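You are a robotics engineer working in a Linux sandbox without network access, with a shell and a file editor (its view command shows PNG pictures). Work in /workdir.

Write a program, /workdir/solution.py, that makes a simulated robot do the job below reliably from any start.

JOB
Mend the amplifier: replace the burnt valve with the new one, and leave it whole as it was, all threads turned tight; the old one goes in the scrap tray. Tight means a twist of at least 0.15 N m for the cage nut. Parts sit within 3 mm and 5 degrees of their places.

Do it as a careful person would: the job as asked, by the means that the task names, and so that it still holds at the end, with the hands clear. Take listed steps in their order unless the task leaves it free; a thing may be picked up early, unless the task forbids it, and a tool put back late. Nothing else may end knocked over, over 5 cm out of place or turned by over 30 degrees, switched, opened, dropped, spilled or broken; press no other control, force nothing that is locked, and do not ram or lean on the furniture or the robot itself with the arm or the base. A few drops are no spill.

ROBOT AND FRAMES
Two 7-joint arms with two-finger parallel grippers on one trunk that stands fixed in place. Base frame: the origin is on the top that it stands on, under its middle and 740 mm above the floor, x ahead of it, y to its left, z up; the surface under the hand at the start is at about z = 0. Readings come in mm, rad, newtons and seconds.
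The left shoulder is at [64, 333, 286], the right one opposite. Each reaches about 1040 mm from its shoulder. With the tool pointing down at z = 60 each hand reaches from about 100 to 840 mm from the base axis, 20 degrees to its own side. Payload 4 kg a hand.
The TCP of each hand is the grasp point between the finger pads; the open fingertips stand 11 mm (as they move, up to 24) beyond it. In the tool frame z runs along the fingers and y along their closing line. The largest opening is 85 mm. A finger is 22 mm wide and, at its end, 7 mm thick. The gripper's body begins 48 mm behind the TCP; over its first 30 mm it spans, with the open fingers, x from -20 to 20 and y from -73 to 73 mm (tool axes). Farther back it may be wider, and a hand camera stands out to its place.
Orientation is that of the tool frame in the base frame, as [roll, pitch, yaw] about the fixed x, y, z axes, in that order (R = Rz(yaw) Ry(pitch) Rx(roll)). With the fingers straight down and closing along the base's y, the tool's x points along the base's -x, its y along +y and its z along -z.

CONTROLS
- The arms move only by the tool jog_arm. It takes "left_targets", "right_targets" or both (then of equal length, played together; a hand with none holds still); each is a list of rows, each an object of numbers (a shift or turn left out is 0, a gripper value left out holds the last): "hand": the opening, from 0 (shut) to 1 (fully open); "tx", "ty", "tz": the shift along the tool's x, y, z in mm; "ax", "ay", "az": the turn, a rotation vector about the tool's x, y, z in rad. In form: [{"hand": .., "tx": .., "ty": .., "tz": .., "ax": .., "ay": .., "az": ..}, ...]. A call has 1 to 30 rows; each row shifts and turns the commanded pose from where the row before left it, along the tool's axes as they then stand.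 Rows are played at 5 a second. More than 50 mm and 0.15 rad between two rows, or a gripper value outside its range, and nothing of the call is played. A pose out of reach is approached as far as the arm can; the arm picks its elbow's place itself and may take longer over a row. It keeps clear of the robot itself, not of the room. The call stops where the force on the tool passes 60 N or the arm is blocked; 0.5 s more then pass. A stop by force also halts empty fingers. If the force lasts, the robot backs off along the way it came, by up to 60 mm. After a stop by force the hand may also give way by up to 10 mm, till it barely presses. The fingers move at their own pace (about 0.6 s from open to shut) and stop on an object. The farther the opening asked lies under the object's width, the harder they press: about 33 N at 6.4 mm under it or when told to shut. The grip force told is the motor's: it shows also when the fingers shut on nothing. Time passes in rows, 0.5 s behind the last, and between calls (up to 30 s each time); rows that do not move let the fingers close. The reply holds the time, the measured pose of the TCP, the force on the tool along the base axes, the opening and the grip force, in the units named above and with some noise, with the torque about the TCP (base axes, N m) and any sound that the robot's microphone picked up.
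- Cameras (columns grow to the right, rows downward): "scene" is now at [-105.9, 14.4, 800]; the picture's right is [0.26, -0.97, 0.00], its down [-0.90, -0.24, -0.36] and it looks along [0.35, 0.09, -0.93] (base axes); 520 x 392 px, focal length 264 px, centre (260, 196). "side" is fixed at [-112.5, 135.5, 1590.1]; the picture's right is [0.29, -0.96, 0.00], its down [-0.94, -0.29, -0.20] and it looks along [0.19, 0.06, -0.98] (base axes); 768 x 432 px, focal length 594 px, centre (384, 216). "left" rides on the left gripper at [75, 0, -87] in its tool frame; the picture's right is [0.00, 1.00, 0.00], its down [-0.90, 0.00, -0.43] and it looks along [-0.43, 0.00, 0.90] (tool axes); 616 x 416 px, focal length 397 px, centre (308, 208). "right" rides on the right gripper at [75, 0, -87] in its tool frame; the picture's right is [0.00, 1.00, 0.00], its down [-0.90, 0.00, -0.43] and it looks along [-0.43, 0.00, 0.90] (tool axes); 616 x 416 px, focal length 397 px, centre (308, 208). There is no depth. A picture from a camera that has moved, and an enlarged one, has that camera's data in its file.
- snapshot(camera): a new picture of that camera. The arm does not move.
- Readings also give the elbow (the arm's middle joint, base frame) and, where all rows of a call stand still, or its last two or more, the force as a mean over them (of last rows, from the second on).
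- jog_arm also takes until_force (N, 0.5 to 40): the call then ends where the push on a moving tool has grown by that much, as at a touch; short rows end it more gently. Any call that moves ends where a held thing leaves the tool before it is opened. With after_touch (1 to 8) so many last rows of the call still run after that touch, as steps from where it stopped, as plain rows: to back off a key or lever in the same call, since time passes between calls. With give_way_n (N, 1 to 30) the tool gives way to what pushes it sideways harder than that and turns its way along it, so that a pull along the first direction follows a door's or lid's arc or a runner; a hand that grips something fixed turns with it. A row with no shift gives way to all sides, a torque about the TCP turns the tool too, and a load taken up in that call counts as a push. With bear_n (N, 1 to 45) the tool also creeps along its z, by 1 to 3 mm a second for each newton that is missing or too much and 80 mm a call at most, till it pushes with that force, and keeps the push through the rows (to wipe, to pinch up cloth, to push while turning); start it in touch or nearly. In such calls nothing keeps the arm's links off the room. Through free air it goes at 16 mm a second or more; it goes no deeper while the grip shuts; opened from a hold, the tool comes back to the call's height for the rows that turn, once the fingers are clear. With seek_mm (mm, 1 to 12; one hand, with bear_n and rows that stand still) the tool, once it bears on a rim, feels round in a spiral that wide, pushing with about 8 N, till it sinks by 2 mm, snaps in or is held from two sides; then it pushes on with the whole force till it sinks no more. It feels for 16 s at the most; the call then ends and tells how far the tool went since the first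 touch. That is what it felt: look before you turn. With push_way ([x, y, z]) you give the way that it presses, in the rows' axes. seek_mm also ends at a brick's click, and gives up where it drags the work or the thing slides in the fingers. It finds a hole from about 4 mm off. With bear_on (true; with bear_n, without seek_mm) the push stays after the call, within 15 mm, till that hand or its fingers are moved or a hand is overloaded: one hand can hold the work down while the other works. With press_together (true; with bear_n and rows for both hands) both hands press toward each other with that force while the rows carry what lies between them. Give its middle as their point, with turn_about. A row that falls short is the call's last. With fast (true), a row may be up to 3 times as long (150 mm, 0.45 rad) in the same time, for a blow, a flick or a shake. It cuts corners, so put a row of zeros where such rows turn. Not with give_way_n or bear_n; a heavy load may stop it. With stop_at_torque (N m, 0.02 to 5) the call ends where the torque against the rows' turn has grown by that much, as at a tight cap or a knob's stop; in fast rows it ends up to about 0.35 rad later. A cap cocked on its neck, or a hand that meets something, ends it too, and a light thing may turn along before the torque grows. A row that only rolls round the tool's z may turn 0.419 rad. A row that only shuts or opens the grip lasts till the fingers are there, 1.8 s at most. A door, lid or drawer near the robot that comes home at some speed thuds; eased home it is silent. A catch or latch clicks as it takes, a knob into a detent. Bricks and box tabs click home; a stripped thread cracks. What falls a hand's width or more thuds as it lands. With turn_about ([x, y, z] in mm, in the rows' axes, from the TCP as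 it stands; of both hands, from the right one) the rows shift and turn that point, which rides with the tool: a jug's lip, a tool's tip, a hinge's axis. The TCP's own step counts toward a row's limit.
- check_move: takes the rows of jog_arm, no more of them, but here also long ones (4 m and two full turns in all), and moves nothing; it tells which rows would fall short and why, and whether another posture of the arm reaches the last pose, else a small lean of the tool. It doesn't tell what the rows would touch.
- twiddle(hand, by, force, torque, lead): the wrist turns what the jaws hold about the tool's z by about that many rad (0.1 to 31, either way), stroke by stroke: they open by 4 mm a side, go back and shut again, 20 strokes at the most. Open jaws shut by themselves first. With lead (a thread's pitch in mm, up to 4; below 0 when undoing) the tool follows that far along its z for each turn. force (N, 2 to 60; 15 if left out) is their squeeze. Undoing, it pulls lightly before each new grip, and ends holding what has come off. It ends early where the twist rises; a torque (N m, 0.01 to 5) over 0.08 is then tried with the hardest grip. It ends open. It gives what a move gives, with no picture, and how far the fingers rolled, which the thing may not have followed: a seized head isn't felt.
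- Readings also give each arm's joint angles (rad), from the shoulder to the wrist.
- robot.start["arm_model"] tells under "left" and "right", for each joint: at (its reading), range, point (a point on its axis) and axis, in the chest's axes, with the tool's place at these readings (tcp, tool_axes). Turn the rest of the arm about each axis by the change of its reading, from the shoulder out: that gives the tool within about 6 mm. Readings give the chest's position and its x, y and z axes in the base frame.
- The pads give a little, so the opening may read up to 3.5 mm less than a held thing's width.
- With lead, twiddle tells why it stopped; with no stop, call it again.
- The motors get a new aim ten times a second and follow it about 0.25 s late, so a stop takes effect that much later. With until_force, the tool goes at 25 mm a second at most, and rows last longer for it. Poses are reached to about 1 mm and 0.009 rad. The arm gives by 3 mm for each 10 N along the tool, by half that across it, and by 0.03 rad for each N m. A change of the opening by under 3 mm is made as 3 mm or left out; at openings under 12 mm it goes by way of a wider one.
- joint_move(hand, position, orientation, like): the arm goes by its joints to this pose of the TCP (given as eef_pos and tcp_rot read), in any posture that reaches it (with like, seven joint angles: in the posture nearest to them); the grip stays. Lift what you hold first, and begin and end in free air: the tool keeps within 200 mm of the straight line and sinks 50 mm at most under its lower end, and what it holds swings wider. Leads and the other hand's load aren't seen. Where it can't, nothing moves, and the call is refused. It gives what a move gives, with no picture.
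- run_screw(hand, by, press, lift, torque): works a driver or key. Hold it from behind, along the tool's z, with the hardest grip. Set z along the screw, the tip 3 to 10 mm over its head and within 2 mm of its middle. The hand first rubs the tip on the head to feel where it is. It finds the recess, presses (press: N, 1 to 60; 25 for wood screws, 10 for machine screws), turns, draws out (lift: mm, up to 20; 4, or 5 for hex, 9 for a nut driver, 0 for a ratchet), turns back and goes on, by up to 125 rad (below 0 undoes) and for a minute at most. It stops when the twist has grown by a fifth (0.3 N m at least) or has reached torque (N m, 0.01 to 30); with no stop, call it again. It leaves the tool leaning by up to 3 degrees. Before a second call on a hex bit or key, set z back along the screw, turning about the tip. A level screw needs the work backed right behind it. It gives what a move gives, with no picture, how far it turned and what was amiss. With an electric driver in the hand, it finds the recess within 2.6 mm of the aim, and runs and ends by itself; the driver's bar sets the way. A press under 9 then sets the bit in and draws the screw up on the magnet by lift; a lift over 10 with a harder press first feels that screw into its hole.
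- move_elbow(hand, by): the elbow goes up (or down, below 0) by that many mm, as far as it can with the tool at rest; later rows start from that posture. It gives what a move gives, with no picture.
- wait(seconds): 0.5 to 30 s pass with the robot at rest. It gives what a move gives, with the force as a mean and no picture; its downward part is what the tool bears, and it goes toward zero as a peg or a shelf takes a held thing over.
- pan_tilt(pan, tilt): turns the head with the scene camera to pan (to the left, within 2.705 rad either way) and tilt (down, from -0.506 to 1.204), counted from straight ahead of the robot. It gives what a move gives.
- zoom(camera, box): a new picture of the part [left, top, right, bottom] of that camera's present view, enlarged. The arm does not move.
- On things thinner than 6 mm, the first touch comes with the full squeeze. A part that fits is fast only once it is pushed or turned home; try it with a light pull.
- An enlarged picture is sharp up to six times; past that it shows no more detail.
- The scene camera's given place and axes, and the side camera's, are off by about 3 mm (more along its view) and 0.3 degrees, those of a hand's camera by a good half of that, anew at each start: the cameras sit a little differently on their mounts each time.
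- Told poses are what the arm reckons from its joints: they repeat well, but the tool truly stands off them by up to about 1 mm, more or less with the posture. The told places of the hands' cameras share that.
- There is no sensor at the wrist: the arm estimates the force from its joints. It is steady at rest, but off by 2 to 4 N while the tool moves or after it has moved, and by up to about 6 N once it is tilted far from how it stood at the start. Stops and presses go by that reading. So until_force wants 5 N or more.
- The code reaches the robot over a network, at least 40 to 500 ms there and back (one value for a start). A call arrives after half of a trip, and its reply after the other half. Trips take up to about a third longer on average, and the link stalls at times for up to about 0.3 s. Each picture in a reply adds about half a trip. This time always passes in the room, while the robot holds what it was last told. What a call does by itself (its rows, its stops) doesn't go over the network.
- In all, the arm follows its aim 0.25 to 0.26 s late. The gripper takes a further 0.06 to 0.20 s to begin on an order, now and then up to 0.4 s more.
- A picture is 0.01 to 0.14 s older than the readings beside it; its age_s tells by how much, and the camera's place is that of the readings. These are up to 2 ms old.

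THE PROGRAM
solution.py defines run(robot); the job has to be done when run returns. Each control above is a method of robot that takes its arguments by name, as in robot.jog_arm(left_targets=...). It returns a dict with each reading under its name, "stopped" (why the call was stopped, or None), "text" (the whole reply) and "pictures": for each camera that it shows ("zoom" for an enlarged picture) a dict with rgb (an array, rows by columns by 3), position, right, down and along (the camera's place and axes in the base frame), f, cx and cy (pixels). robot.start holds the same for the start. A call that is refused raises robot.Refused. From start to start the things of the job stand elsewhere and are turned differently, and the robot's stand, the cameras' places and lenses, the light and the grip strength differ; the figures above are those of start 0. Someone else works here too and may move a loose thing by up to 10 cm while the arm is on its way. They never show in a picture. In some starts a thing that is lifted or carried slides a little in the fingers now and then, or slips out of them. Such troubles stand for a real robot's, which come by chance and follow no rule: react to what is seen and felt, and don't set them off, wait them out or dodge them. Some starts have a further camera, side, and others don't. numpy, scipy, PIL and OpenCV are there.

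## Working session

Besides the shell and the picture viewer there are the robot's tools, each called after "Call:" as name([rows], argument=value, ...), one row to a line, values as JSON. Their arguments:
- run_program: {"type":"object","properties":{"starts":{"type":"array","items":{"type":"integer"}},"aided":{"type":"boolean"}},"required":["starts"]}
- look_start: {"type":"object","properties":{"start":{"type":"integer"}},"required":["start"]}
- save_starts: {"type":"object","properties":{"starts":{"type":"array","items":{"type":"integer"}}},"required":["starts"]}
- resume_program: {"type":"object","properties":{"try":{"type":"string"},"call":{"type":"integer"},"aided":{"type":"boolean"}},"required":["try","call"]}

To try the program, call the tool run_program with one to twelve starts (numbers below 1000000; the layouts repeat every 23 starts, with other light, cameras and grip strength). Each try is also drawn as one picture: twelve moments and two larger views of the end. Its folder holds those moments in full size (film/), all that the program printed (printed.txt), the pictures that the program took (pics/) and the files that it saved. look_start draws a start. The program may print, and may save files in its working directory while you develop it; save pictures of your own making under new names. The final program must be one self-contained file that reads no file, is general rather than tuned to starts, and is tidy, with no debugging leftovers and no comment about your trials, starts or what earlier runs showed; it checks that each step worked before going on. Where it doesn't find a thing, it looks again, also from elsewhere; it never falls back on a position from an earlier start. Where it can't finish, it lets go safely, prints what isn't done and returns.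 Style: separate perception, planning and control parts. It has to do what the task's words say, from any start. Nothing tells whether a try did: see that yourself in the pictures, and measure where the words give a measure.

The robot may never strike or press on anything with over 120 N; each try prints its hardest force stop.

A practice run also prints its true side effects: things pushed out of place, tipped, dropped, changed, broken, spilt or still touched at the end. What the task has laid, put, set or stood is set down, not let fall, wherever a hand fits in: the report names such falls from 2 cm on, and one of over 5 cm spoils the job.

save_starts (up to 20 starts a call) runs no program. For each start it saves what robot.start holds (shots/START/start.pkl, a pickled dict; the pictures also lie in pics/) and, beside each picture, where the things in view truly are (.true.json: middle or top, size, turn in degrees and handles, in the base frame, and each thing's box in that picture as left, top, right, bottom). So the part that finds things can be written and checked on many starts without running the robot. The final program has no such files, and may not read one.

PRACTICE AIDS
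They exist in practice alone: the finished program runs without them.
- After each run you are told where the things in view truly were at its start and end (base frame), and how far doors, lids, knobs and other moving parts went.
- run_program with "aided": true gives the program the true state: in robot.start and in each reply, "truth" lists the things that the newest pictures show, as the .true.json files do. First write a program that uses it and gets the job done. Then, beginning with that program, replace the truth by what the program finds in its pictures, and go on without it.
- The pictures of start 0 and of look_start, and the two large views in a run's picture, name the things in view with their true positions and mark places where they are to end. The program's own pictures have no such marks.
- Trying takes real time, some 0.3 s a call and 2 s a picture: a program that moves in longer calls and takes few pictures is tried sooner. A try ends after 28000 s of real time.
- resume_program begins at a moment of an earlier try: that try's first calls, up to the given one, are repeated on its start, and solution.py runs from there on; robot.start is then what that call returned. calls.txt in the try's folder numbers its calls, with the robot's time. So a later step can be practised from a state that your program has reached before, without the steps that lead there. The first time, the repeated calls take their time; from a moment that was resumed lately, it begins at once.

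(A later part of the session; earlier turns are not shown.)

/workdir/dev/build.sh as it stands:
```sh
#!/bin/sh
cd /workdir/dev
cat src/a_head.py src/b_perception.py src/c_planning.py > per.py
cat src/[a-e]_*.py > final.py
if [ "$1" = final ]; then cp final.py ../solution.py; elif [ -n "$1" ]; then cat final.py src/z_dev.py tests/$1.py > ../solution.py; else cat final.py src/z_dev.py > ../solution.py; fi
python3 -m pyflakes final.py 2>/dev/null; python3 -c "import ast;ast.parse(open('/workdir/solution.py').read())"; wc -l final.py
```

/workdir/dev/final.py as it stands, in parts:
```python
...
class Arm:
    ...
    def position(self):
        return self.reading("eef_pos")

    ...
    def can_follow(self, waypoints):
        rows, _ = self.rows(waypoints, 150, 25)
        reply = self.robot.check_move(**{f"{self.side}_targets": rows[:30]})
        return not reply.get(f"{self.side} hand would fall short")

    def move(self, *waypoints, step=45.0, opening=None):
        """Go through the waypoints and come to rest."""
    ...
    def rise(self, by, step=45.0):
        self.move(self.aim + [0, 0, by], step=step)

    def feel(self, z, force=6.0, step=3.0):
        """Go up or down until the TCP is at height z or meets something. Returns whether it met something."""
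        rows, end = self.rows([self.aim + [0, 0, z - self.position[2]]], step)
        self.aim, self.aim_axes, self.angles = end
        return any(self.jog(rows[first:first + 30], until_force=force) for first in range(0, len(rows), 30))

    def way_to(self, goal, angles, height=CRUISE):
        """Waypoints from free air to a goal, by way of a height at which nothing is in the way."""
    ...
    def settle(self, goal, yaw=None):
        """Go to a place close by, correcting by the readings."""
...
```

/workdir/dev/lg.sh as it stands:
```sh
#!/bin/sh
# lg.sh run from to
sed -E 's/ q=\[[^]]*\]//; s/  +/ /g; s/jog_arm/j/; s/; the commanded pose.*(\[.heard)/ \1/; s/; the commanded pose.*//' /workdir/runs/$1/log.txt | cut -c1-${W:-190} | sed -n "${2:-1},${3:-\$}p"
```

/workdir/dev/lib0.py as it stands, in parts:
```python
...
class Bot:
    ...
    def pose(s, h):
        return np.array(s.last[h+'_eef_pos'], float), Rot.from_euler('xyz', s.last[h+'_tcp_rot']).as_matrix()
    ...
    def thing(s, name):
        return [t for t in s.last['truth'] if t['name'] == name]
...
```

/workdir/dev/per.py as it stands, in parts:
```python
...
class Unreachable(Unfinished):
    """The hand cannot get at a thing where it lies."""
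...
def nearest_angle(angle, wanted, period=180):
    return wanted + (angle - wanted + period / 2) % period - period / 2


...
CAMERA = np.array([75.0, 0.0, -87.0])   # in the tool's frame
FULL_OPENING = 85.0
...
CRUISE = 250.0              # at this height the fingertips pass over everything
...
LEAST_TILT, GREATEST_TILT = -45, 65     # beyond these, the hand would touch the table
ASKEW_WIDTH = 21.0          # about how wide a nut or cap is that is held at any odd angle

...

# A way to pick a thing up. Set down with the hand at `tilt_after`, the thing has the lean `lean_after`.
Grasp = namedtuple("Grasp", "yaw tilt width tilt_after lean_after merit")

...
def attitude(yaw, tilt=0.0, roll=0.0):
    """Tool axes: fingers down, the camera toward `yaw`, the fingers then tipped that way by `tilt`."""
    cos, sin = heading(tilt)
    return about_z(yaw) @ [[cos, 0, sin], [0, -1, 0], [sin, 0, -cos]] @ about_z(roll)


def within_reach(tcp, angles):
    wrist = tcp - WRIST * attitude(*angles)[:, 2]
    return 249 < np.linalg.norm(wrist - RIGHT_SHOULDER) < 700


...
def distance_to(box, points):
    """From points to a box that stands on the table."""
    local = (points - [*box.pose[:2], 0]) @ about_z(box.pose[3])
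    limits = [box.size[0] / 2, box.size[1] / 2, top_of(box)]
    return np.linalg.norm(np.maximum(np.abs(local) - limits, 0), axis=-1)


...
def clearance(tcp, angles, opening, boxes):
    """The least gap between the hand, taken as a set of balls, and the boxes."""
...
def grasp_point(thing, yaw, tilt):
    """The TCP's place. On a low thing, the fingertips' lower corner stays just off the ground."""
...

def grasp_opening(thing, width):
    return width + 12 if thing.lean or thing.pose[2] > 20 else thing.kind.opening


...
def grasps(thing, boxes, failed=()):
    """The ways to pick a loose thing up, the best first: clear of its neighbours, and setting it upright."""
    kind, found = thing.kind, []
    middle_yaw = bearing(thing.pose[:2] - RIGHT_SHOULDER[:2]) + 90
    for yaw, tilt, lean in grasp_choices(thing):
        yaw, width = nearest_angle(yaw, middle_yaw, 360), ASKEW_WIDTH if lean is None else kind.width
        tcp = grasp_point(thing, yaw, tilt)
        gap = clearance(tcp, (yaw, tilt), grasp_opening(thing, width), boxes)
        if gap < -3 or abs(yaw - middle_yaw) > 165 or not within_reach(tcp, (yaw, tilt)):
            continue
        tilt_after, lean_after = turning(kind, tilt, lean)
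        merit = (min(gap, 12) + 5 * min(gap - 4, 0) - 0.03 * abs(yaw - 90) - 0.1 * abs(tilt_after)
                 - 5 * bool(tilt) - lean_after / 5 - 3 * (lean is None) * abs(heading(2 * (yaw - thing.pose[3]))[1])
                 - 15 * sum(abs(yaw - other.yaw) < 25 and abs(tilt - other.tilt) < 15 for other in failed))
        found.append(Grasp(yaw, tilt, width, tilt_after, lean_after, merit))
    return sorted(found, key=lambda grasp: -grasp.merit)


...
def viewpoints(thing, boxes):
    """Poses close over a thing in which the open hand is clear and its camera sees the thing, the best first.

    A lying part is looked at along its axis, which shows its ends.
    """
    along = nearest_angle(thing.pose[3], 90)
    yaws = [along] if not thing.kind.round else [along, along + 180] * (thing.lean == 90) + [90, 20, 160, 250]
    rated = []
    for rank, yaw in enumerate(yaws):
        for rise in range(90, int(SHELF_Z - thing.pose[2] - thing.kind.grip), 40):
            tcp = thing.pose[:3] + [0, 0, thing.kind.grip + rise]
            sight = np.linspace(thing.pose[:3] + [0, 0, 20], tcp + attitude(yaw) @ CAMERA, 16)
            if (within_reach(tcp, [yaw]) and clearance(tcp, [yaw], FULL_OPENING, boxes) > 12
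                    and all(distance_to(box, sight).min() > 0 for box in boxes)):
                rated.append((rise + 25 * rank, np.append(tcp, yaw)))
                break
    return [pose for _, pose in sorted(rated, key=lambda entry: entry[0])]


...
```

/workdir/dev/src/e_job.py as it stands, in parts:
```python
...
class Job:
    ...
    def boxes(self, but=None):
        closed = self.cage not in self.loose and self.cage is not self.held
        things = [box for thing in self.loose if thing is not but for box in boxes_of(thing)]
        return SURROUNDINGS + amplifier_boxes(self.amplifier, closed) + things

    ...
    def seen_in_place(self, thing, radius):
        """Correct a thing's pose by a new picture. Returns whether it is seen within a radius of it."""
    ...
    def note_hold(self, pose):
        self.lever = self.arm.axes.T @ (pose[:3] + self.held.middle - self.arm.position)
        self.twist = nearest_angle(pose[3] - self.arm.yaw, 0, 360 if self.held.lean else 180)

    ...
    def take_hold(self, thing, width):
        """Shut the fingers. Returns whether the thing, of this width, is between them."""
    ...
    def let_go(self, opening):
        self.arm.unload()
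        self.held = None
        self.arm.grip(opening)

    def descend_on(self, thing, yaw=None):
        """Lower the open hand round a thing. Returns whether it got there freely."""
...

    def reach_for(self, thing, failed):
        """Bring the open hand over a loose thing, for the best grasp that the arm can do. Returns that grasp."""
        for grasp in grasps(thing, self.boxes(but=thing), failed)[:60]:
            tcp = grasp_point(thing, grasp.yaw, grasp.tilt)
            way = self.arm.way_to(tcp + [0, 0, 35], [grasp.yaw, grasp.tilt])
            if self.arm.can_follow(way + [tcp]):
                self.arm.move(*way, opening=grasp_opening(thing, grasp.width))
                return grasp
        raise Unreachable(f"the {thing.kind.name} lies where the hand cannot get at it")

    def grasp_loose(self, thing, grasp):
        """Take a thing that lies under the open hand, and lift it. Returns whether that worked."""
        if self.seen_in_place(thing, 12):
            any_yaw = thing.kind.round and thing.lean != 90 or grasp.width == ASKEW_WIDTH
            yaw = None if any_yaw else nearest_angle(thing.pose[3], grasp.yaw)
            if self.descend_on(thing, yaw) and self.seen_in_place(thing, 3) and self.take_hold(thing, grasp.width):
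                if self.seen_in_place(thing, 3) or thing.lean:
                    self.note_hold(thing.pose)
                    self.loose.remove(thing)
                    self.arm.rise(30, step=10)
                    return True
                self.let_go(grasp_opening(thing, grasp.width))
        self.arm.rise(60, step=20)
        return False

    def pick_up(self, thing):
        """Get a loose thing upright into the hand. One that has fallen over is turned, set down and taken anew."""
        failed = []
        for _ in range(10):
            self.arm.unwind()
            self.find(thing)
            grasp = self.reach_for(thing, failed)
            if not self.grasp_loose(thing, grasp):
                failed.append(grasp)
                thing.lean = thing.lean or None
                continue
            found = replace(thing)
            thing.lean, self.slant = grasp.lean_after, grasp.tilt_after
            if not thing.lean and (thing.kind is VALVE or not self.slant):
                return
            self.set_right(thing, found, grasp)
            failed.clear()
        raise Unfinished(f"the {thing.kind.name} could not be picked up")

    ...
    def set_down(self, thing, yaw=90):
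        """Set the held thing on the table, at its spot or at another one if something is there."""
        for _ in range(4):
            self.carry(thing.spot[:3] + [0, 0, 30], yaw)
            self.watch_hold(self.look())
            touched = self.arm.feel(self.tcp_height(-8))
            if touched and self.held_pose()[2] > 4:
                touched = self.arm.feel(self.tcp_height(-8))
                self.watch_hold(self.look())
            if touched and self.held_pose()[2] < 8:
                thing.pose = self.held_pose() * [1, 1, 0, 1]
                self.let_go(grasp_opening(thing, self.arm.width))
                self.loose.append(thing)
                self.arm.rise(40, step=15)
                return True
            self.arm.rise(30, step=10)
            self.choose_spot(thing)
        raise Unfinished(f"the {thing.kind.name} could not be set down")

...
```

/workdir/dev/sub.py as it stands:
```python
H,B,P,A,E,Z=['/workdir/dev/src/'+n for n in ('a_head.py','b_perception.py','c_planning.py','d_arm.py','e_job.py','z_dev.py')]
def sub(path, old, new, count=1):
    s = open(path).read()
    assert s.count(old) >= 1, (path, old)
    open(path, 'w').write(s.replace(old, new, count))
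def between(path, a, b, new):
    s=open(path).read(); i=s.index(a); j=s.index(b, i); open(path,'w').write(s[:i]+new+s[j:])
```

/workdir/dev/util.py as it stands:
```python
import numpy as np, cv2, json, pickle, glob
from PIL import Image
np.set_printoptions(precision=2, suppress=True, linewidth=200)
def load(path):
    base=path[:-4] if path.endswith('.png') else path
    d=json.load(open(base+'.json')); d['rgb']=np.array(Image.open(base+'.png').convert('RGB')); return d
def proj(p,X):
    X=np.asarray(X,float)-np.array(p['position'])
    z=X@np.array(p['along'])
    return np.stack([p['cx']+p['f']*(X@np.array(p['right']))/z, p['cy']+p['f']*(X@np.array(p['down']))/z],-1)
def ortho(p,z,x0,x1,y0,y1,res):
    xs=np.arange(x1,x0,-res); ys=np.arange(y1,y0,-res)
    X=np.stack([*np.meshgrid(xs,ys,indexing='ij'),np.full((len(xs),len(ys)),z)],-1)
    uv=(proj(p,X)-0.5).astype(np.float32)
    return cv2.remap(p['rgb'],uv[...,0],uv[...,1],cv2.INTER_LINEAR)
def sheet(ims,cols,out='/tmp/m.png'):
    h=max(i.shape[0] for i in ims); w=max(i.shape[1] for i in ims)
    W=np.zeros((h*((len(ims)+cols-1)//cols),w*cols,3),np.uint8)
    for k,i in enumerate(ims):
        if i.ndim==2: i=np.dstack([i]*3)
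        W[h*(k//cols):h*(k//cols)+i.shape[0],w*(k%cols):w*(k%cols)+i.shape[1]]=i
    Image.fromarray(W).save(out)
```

```bash
cd /workdir/dev; W=200 ./lg.sh 038_start2 | sed -n '/held thing left/,$p' | grep -v check_move | cut -c1-200 | head -120 | tail -105
```

```text
REC pic11 cage nut -> [295.8 -78.5 22. 188.8] s=0.62 m=25 lean=90 truth-fit=[ -3.8 68.5 -22. ] tilt 0
REC pic11 cage nut -> [341.5 -73.7 -0. 18.3] s=0.69 m=39 lean=90 truth-fit=[-49.5 63.7 0. ] tilt 0
REC pic11 cage nut -> [141.3 -55. 0. 290. ] s=0.68 m=37 lean=90 truth-fit=[150.7 45. -0. ] tilt 0
REC pic11 cage nut -> [286.9 9.1 -0. 262.2] s=0.68 m=37 lean=90 truth-fit=[ 5.1 -19.1 0. ] tilt 0
 #67 zoom {'camera': 'right', 'box': [224, 0, 398, 173]} pic 12
REC pic12 cage nut -> [291.8 -10.7 -0. -0. ] s=0.91 m=58 lean=0 truth-fit=[0.2 0.7 0. ] tilt 0
 #68 zoom {'camera': 'right', 'box': [280, 70, 441, 231]} pic 13
REC pic13 cage nut -> [339.3 -71.6 0. 200.5] s=0.50 m=0 lean=90 truth-fit=[-47.3 61.6 -0. ] tilt 0
 #69 zoom {'camera': 'right', 'box': [73, 48, 238, 213]} pic 14
REC pic14 cage nut -> [141.5 -54.7 0. 294.2] s=0.48 m=-4 lean=90 truth-fit=[150.5 44.7 -0. ] tilt 0
 #70 zoom {'camera': 'right', 'box': [251, 89, 419, 256]} pic 15
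REC pic15 cage nut -> [308.1 -82. 22. 185.4] s=0.54 m=7 lean=90 truth-fit=[-16.1 72. -22. ] tilt 0
RET sightings (([291.8 -10.7 -0. -0. ] s=0.91, 0)) 
CALL identify (<cage nut [291.8 -10.7 -0. -0. ] lean=0>)
 #72 [176.6] j 7 p=[291.7 -11.9 117.6] F=[ 0.3 0. -0.1] Mz=0.0 w=84.8 g=0.0 
 #73 snapshot {'camera': 'right'} pic 16
REC pic16 cage nut -> [292. -10.2 -0. 0. ] s=0.96 m=65 lean=0 truth-fit=[0. 0.2 0. ] tilt 0
REC pic16 cage nut -> [293.7 49.7 122. -4.5] s=0.44 m=-11 lean=90 truth-fit=[ -1.7 -59.7 -122. ] tilt 0
RET identify True 
CALL reach_for (<cage nut [292. -10.2 -0. 0. ] lean=0>, ())
 #76 [193.7] j 30 p=[292.9 -12.9 212.8] F=[ 1.4 -1.7 0.5] Mz=0.12 w=48.0 g=0.0 
 #77 [195.5] j 6 p=[292.3 -14.1 62. ] F=[ 0. 0.3 -0.3] Mz=-0.15 w=48.0 g=0.1 
RET reach_for Grasp[285. -12. 23.8 -12. 0. -7.7] 
 #78 snapshot {'camera': 'right'} pic 17
FIT locate pic17 nut_shape (12, 0) d=[ 3.9 -1.8 0. 0. ] -> [295.9 -12. -0. 0. ] s=0.35 truth-fit=[-3.9 2. 0. ] tilt 0
 #79 [197.8] j 6 p=[292.8 -13.8 121.8] F=[ 0.2 0.9 -0.7] Mz=-0.03 w=48.0 g=0.0 
 #80 [204.5] j 30 p=[ 301. -143.7 330.7] F=[0.2 0.4 0. ] Mz=-0.05 w=48.0 g=0.0 
 #81 [205.9] j 4 p=[ 301.4 -148.9 330.4] F=[1. 0.8 1. ] Mz=-0.14 w=48.0 g=0.0 
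 #82 [206.9] move_elbow 0['hand', 'by'] p=[ 301.4 -148.9 330.4] F=[1. 0.8 0.9] Mz=-0.14 w=48.0 g=0.2 ['right hand out of reach, approached as far as the arm can: row 1']
 #83 [211.5] joint_move 0['hand', 'position', 'like', 'orientation'] p=[ 300.2 -150.2 329.5] F=[0.2 0.2 0.5] Mz=0.04 w=48.0 g=0.0 
CALL find (<cage nut [292. -10.2 -0. 0. ] lean=None>)
CALL identify (<cage nut [292. -10.2 -0. 0. ] lean=None>)
 #85 [214.5] j 11 p=[291.1 -9. 118.2] F=[-0.4 -0.4 -1.6] Mz=-0.04 w=84.8 g=0.1 
 #86 snapshot {'camera': 'right'} pic 18
REC pic18 cage nut -> [291.8 -10.3 0. 0. ] s=0.97 m=67 lean=0 truth-fit=[ 0.2 0.3 -0. ] tilt 0
REC pic18 cage nut -> [293.4 49.8 122. -4.2] s=0.41 m=-15 lean=90 truth-fit=[ -1.4 -59.8 -122. ] tilt 0
RET identify True 
CALL reach_for (<cage nut [291.8 -10.3 0. 0. ] lean=0>, (Grasp[285. -12. 23.8 -12. 0. -7.7]))
 #89 [231.0] j 30 p=[293.7 -14.8 212.1] F=[-0.8 -2.1 -0.3] Mz=0.07 w=48.0 g=0.1 
 #90 [232.9] j 6 p=[293. -13.6 62.2] F=[ 0.9 -1.2 0.7] Mz=-0.05 w=48.0 g=0.0 
RET reach_for Grasp[285. -12. 23.8 -12. 0. -22.6] 
 #91 snapshot {'camera': 'right'} pic 19
FIT locate pic19 nut_shape (12, 0) d=[ 2.8 1.2 0. -0. ] -> [294.6 -9. 0. 0. ] s=0.32 truth-fit=[-2.6 -1. -0. ] tilt 0
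 #92 [235.2] j 6 p=[293.2 -14.4 121.9] F=[ 0.2 -0.7 -0.9] Mz=-0.15 w=48.0 g=0.0 
 #93 [241.8] j 30 p=[ 300.1 -145.4 329.5] F=[-0.1 -0.9 0.8] Mz=-0.12 w=48.0 g=0.0 
 #94 [243.3] j 4 p=[ 300.2 -151. 329.4] F=[ 1.1 -1.4 0.3] Mz=-0.05 w=48.0 g=0.1 
 #95 [244.2] move_elbow 0['hand', 'by'] p=[ 300.3 -151. 329.4] F=[ 1.1 -1.5 0.3] Mz=-0.04 w=48.0 g=0.1 ['right hand out of reach, approached as far as the arm can: row 1']
 #96 [249.0] joint_move 0['hand', 'position', 'like', 'orientation'] p=[ 300.1 -150.1 330.1] F=[ 0.6 -1.3 1.3] Mz=0.08 w=48.0 g=0.0 
CALL find (<cage nut [291.8 -10.3 0. 0. ] lean=None>)
CALL identify (<cage nut [291.8 -10.3 0. 0. ] lean=None>)
 #98 [252.0] j 11 p=[291.5 -10.9 117. ] F=[ 0.4 -1.6 -1.1] Mz=0.0 w=84.8 g=0.1 
 #99 snapshot {'camera': 'right'} pic 20
REC pic20 cage nut -> [292.2 -10.2 -0. 0. ] s=0.96 m=65 lean=0 truth-fit=[-0.2 0.2 0. ] tilt 0
REC pic20 cage nut -> [293.1 56.1 122. 173.3] s=0.41 m=-14 lean=90 truth-fit=[ -1.1 -66.1 -122. ] tilt 0
RET identify True 
CALL reach_for (<cage nut [292.2 -10.2 -0. 0. ] lean=0>, (Grasp[285. -12. 23.8 -12. 0. -7.7], Grasp[285. -12. 23.8 -12. 0. -22.6]))
 #101 [264.7] j 14 p=[292.5 -10. 61.4] F=[ 0.9 -1.2 -0.1] Mz=0.17 w=48.0 g=0.0 
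RET reach_for Grasp[ 60. 0. 23.8 0. 0. -26.2] 
 #102 snapshot {'camera': 'right'} pic 21
FIT locate pic21 nut_shape (12, 0) d=[-0.3 -0.1 0. -0. ] -> [291.9 -10.3 0. 0. ] s=0.93 truth-fit=[ 0.1 0.3 -0. ] tilt 0
 #103 [266.4] j 3 p=[292. -11.3 57.2] F=[ 1.4 -1. 0.1] Mz=0.16 w=48.0 g=0.0 
 #104 [267.7] j 3 p=[292. -10.2 56.9] F=[ 0.4 -1.2 -0.4] Mz=0.12 w=48.0 g=0.1 
 #105 [269.3] j 6['until_force'] p=[291.6 -9.9 43.2] F=[-0.3 -1.5 2. ] Mz=0.05 w=48.0 g=0.0 stopped in row 5 (right hand): the force on the tool changed by as much as was asked
 #106 [270.7] j 6['until_force'] p=[292.6 -10.2 43. ] F=[-0.9 -0.8 1.2] Mz=0.03 w=48.0 g=0.2 stopped in row 3 (right hand): the force on the tool changed by as much as was asked
 #107 [272.3] j 5 p=[291.9 -9.8 102.4] F=[ 0. -2. -1.] Mz=0.0 w=48.0 g=0.0 
CALL find (<cage nut [291.9 -10.3 0. 0. ] lean=None>)
CALL identify (<cage nut [291.9 -10.3 0. 0. ] lean=None>)
 #109 [275.7] j 13 p=[291.8 -10.2 117.1] F=[ 1.1 -0.1 0.8] Mz=-0.05 w=84.8 g=0.1 
 #110 snapshot {'camera': 'right'} pic 22
REC pic22 cage nut -> [291.8 -10.2 -0. 0. ] s=0.90 m=57 lean=0 truth-fit=[0.2 0.2 0. ] tilt 0
REC pic22 cage nut -> [292.9 56.6 122. 172.9] s=0.45 m=-7 lean=90 truth-fit=[ -0.9 -66.6 -122. ] tilt 0
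RET identify True 
CALL reach_for (<cage nut [291.8 -10.2 -0. 0. ] lean=0>, (Grasp[285. -12. 23.8 -12. 0. -7.7], Grasp[285. -12. 23.8 -12. 0. -22.6], Grasp[ 60. 0
 #113 [292.1] j 30 p=[292.8 -13.8 212.8] F=[-1.1 -1. 0. ] Mz=-0.16 w=48.0 g=0.2 
 #114 [293.9] j 6 p=[292.4 -14.1 61.8] F=[ 0. -1.8 0.2] Mz=0.05 w=48.0 g=0.0 
RET reach_for Grasp[285. -12. 23.8 -12. 0. -37.7] 
 #115 snapshot {'camera': 'right'} pic 23
FIT locate pic23 nut_shape (12, 0) d=[ 5.3 -0.2 0. 0. ] -> [297.1 -10.4 -0. 0. ] s=0.26 truth-fit=[-5.1 0.4 0. ] tilt 0
 #116 [296.0] j 5 p=[292.5 -13.9 122.6] F=[-0.2 -1. 0.1] Mz=-0.1 w=48.0 g=0.0 
 #117 [302.6] j 30 p=[ 300.4 -143.9 329.6] F=[ 1. -0.6 -0.3] Mz=0.0 w=48.0 g=0.1 
 #118 [304.1] j 4 p=[ 300.7 -149.2 329.7] F=[ 1.6 -2. -0.1] Mz=-0.01 w=48.0 g=0.1 
 #119 [305.0] move_elbow 0['hand', 'by'] p=[ 300.7 -149.2 329.7] F=[ 1.7 -2. -0.2] Mz=-0.01 w=48.0 g=0.1 ['right hand out of reach, approached as far as the arm can: row 1']
 #120 [309.7] joint_move 0['hand', 'position', 'like', 'orientation'] p=[ 299.8 -150.2 330. ] F=[0.6 1.4 0.3] Mz=-0.04 w=48.0 g=0.0 
CALL find (<cage nut [291.8 -10.2 -0. 0. ] lean=None>)
CALL identify (<cage nut [291.8 -10.2 -0. 0. ] lean=None>)
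 #122 [312.7] j 11 p=[291.6 -9.8 116.8] F=[-1. -1. 0.9] Mz=0.15 w=84.8 g=0.2 
 #123 snapshot {'camera': 'right'} pic 24
REC pic24 cage nut -> [292. -10.5 0. 0. ] s=0.96 m=65 lean=0 truth-fit=[-0. 0.5 -0. ] tilt 0
REC pic24 cage nut -> [294.6 57. 122. -6.9] s=0.45 m=-7 lean=90 truth-fit=[ -2.6 -67. -122. ] tilt 0
RET identify True 
CALL reach_for (<cage nut [292. -10.5 0. 0. ] lean=0>, (Grasp[285. -12. 23.8 -12. 0. -7.7], Grasp[285. -12. 23.8 -12. 0. -22.6], Grasp[ 60. 0
 #125 [325.5] j 14 p=[292.2 -10.9 61.5] F=[ 1. -0.8 0.3] Mz=-0.01 w=48.0 g=0.0 
RET reach_for Grasp[ 60. 0. 23.8 0. 0. -42.8] 
 #126 snapshot {'camera': 'right'} pic 25
FIT locate pic25 nut_shape (12, 0) d=[-0.2 -0. 0. -0. ] -> [291.8 -10.5 0. 0. ] s=0.97 truth-fit=[ 0.2 0.5 -0. ] tilt 0
 #127 [327.1] j 3 p=[292.4 -10.1 57.7] F=[-0.8 -0.5 0. ] Mz=0.18 w=48.0 g=0.1 
 #128 [328.4] j 3 p=[292.5 -10.1 57.8] F=[-0.6 -0.5 0. ] Mz=0.19 w=48.0 g=0.1 
 #129 [329.6] j 3 p=[291.2 -10.9 56.4] F=[ 0.6 -2.2 1.2] Mz=0.16 w=48.0 g=0.1 
 #130 [331.2] j 6['until_force'] p=[292. -10.6 43.4] F=[-0.4 0.9 1.2] Mz=0.02 w=48.0 g=0.1 stopped in row 5 (right hand): the force on the tool changed by as much as was asked
 #131 [332.5] j 6['until_force'] p=[291.7 -10.6 43.3] F=[0.6 0.1 0.9] Mz=-0.06 w=48.0 g=0.1 stopped in row 3 (right hand): the force on the tool changed by as much as was asked
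 #132 [334.1] j 5 p=[291.3 -11.2 103.3] F=[ 0.9 -1.8 -0.6] Mz=-0.05 w=48.0 g=0.0 
CALL find (<cage nut [291.8 -10.5 0. 0. ] lean=None>)
CALL identify (<cage nut [291.8 -10.5 0. 0. ] lean=None>)
 #134 [337.5] j 13 p=[292. -9.7 116.6] F=[ 0.9 -0.7 -0.3] Mz=0.06 w=84.8 g=0.1 
 #135 snapshot {'camera': 'right'} pic 26
```

```bash
cd /workdir/dev; python3 -c "
from util import *
sheet([load(f'../runs/038_start2/s{n:03d}')['rgb'] for n in (16,17,21,26)],2)"; W=200 ./lg.sh 038_start2 | tail -16
```

```text
 #133 check_move {} every row is in reach
 #134 [337.5] j 13 p=[292. -9.7 116.6] F=[ 0.9 -0.7 -0.3] Mz=0.06 w=84.8 g=0.1 
 #135 snapshot {'camera': 'right'} pic 26
REC pic26 cage nut -> [292. -10.2 -0. -0. ] s=0.93 m=61 lean=0 truth-fit=[0. 0.2 0. ] tilt 0
REC pic26 cage nut -> [293. 56.4 122. 173.2] s=0.43 m=-11 lean=90 truth-fit=[ -1. -66.4 -122. ] tilt 0
RET identify True 
CALL reach_for (<cage nut [292. -10.2 -0. -0. ] lean=0>, (Grasp[285. -12. 23.8 -12. 0. -7.7], Grasp[285. -12. 23.8 -12. 0. -22.6], Grasp[ 60. 0
 #136 check_move {} every row is in reach
 #137 [351.3] j 18 p=[295. -12.6 73.6] F=[ 1.6 -2.6 2. ] Mz=-0.05 w=48.0 g=0.3 stopped in row 18 (right hand): the force on the tool passed its limit at 60 N (the readings are from after th ['stops so
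 #138 [352.6] wait 0['seconds'] p=[295. -12.5 73.6] F=[ 1.6 -2.5 2. ] Mz=-0.06 w=48.0 g=0.0 ['stops so far: 1, the hardest at 60 N']
RAISE reach_for Unfinished the right arm did not get through: stopped in row 18 (right hand): the force on the tool passed its limit at 60 N (the readings are from after the stop)
RAISE pick_up Unfinished the right arm did not get through: stopped in row 18 (right hand): the force on the tool passed its limit at 60 N (the readings are from after the stop)
RAISE take_off Unfinished the right arm did not get through: stopped in row 18 (right hand): the force on the tool passed its limit at 60 N (the readings are from after the stop)
CALL withdraw ()
 #139 [356.6] j 17 p=[ 300.9 -148.6 330.1] F=[ 1.4 -1.1 0.6] Mz=0.02 w=85.2 g=0.0 ['stops so far: 1, the hardest at 60 N']
END 356.6 mount [ 0.6 0. -1. ] [-0.2 -0. 0.1] amp [186.7 162.2 0. 83.3]
```

View /tmp/m.png

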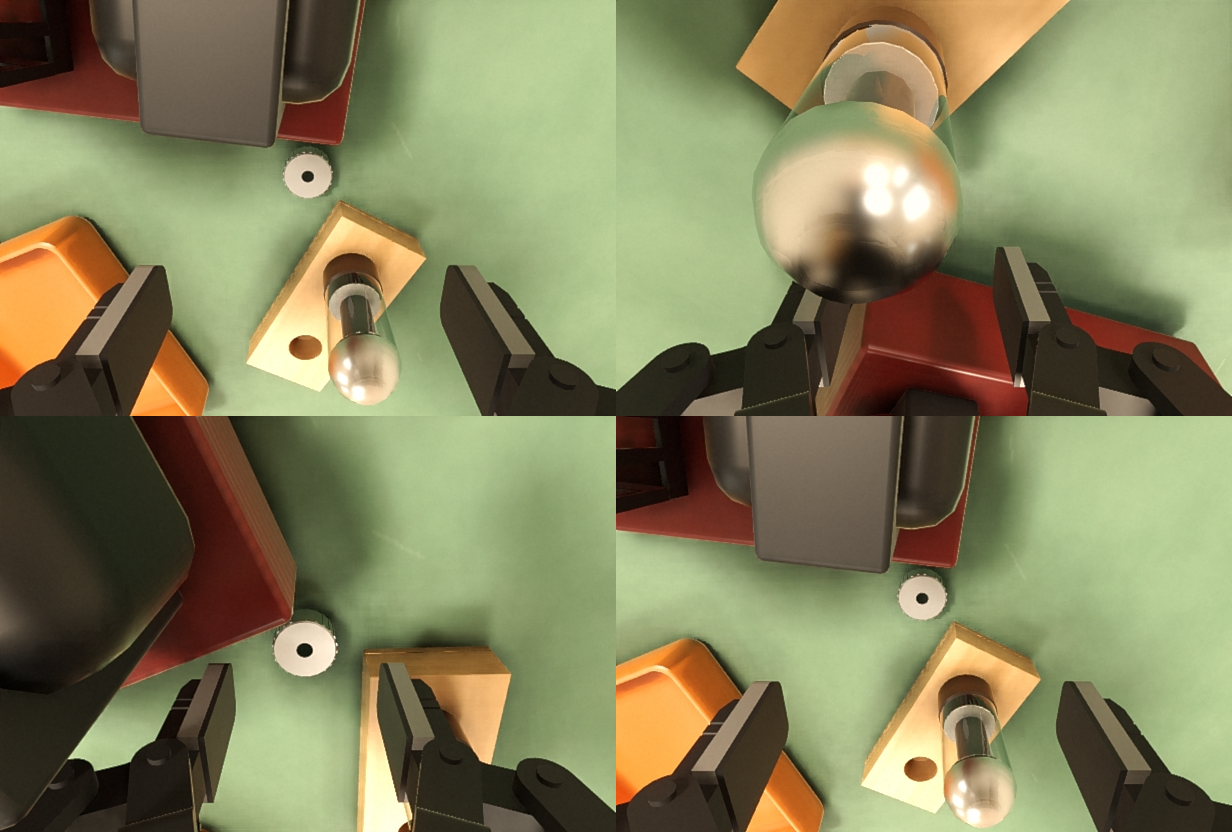

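```bash
cd /workdir/dev && python3 - <<'EOF'
from sub import *
sub(P,'''# A way to pick a thing up. Set down with the hand at `tilt_after`, the thing has the lean `lean_after`.
Grasp = namedtuple("Grasp", "yaw tilt width tilt_after lean_after merit")''','''# A way to pick a thing up. Set down with the hand at `tilt_after`, the thing has the lean `lean_after`.
Grasp = namedtuple("Grasp", "yaw tilt width opening gap tilt_after lean_after merit")''')
sub(P,'''def grasp_opening(thing, width):
    return width + 12 if thing.lean or thing.pose[2] > 20 else thing.kind.opening
''','''def grasp_opening(thing, tcp, angles, width, boxes):
    """The usual opening if there is room for it, else a narrow one; and the hand's clearance with it."""
    for opening in [thing.kind.opening] * (not thing.lean) + [width + 10]:
        gap = clearance(tcp, angles, opening, boxes)
        if gap > ROOMY:
            break
    return opening, gap


def in_sight(thing, tcp, angles, boxes):
    sight = np.linspace(thing.pose[:3] + [0, 0, 20], tcp + attitude(*angles) @ CAMERA, 16)
    return all(distance_to(box, sight).min() > 0 for box in boxes)
''')
sub(P,'''        gap = clearance(tcp, (yaw, tilt), grasp_opening(thing, width), boxes)
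        if gap < -3 or''','''        opening, gap = grasp_opening(thing, tcp, (yaw, tilt), width, boxes)
        if gap < -3 or''')
sub(P,'''merit = (min(gap, 12) + 5''','''merit = (min(gap, ROOMY) + 5''')
sub(P,'''found.append(Grasp(yaw, tilt, width, tilt_after, lean_after, merit))''','''found.append(Grasp(yaw, tilt, width, opening, gap, tilt_after, lean_after, merit))''')
sub(P,'''            sight = np.linspace(thing.pose[:3] + [0, 0, 20], tcp + attitude(yaw) @ CAMERA, 16)
            if (within_reach(tcp, [yaw]) and clearance(tcp, [yaw], FULL_OPENING, boxes) > 12
                    and all(distance_to(box, sight).min() > 0 for box in boxes)):''','''            if (within_reach(tcp, [yaw]) and clearance(tcp, [yaw], FULL_OPENING, boxes) > ROOMY
                    and in_sight(thing, tcp, [yaw], boxes)):''')
sub(P,'''ASKEW_WIDTH = 21.0 ''','''ROOMY = 12.0                # with less clearance than this, the hand feels its way
ASKEW_WIDTH = 21.0 ''')
between(E,'''    def reach_for(self, thing, failed):''','''    def pick_up(self, thing):''','''    def reach_for(self, thing, failed):
        """Bring the open hand over a loose thing, for the best grasp that the arm can do. Returns that grasp."""
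        for grasp in grasps(thing, self.boxes(but=thing), failed)[:60]:
            tcp = grasp_point(thing, grasp.yaw, grasp.tilt)
            hover = tcp + [0, 0, 35] if grasp.gap > ROOMY else [*tcp[:2], max(tcp[2] + 35, CRUISE)]
            way = self.arm.way_to(hover, [grasp.yaw, grasp.tilt])
            if self.arm.can_follow(way + [tcp]):
                self.arm.move(*way, opening=grasp.opening)
                if grasp.gap <= ROOMY:
                    self.arm.settle(hover)
                    self.arm.feel(tcp[2] + 35, force=10, step=10)
                return grasp
        raise Unreachable(f"the {thing.kind.name} lies where the hand cannot get at it")

    def under_hand(self, thing, radius):
        """Whether a thing is seen in its place, or cannot be seen there because something is in the way."""
        hidden = not in_sight(thing, self.arm.position, self.arm.angles, self.boxes(but=thing))
        return self.seen_in_place(thing, radius) or hidden

    def grasp_loose(self, thing, grasp):
        """Take a thing that lies under the open hand, and lift it. Returns whether that worked."""
        arrived = self.arm.position[2] < grasp_point(thing, grasp.yaw, grasp.tilt)[2] + 45
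        if arrived and self.under_hand(thing, 12):
            any_yaw = thing.kind.round and thing.lean != 90 or grasp.width == ASKEW_WIDTH
            yaw = None if any_yaw else nearest_angle(thing.pose[3], grasp.yaw)
            if self.descend_on(thing, yaw) and self.under_hand(thing, 3) and self.take_hold(thing, grasp.width):
                if self.under_hand(thing, 3) or thing.lean:
                    self.note_hold(thing.pose)
                    self.loose.remove(thing)
                    self.arm.rise(30, step=10)
                    return True
                self.let_go(grasp.opening)
        self.arm.rise(60, step=20)
        return False

''')
sub(E,'''self.let_go(grasp_opening(thing, self.arm.width))''','''self.let_go(self.arm.width + 12 if thing.lean else thing.kind.opening)''')
EOF
grep -n "grasp_opening" src/*; ./build.sh
```

```text
src/c_planning.py:126:def grasp_opening(thing, tcp, angles, width, boxes):
src/c_planning.py:169:        opening, gap = grasp_opening(thing, tcp, (yaw, tilt), width, boxes)
1612 final.py
```

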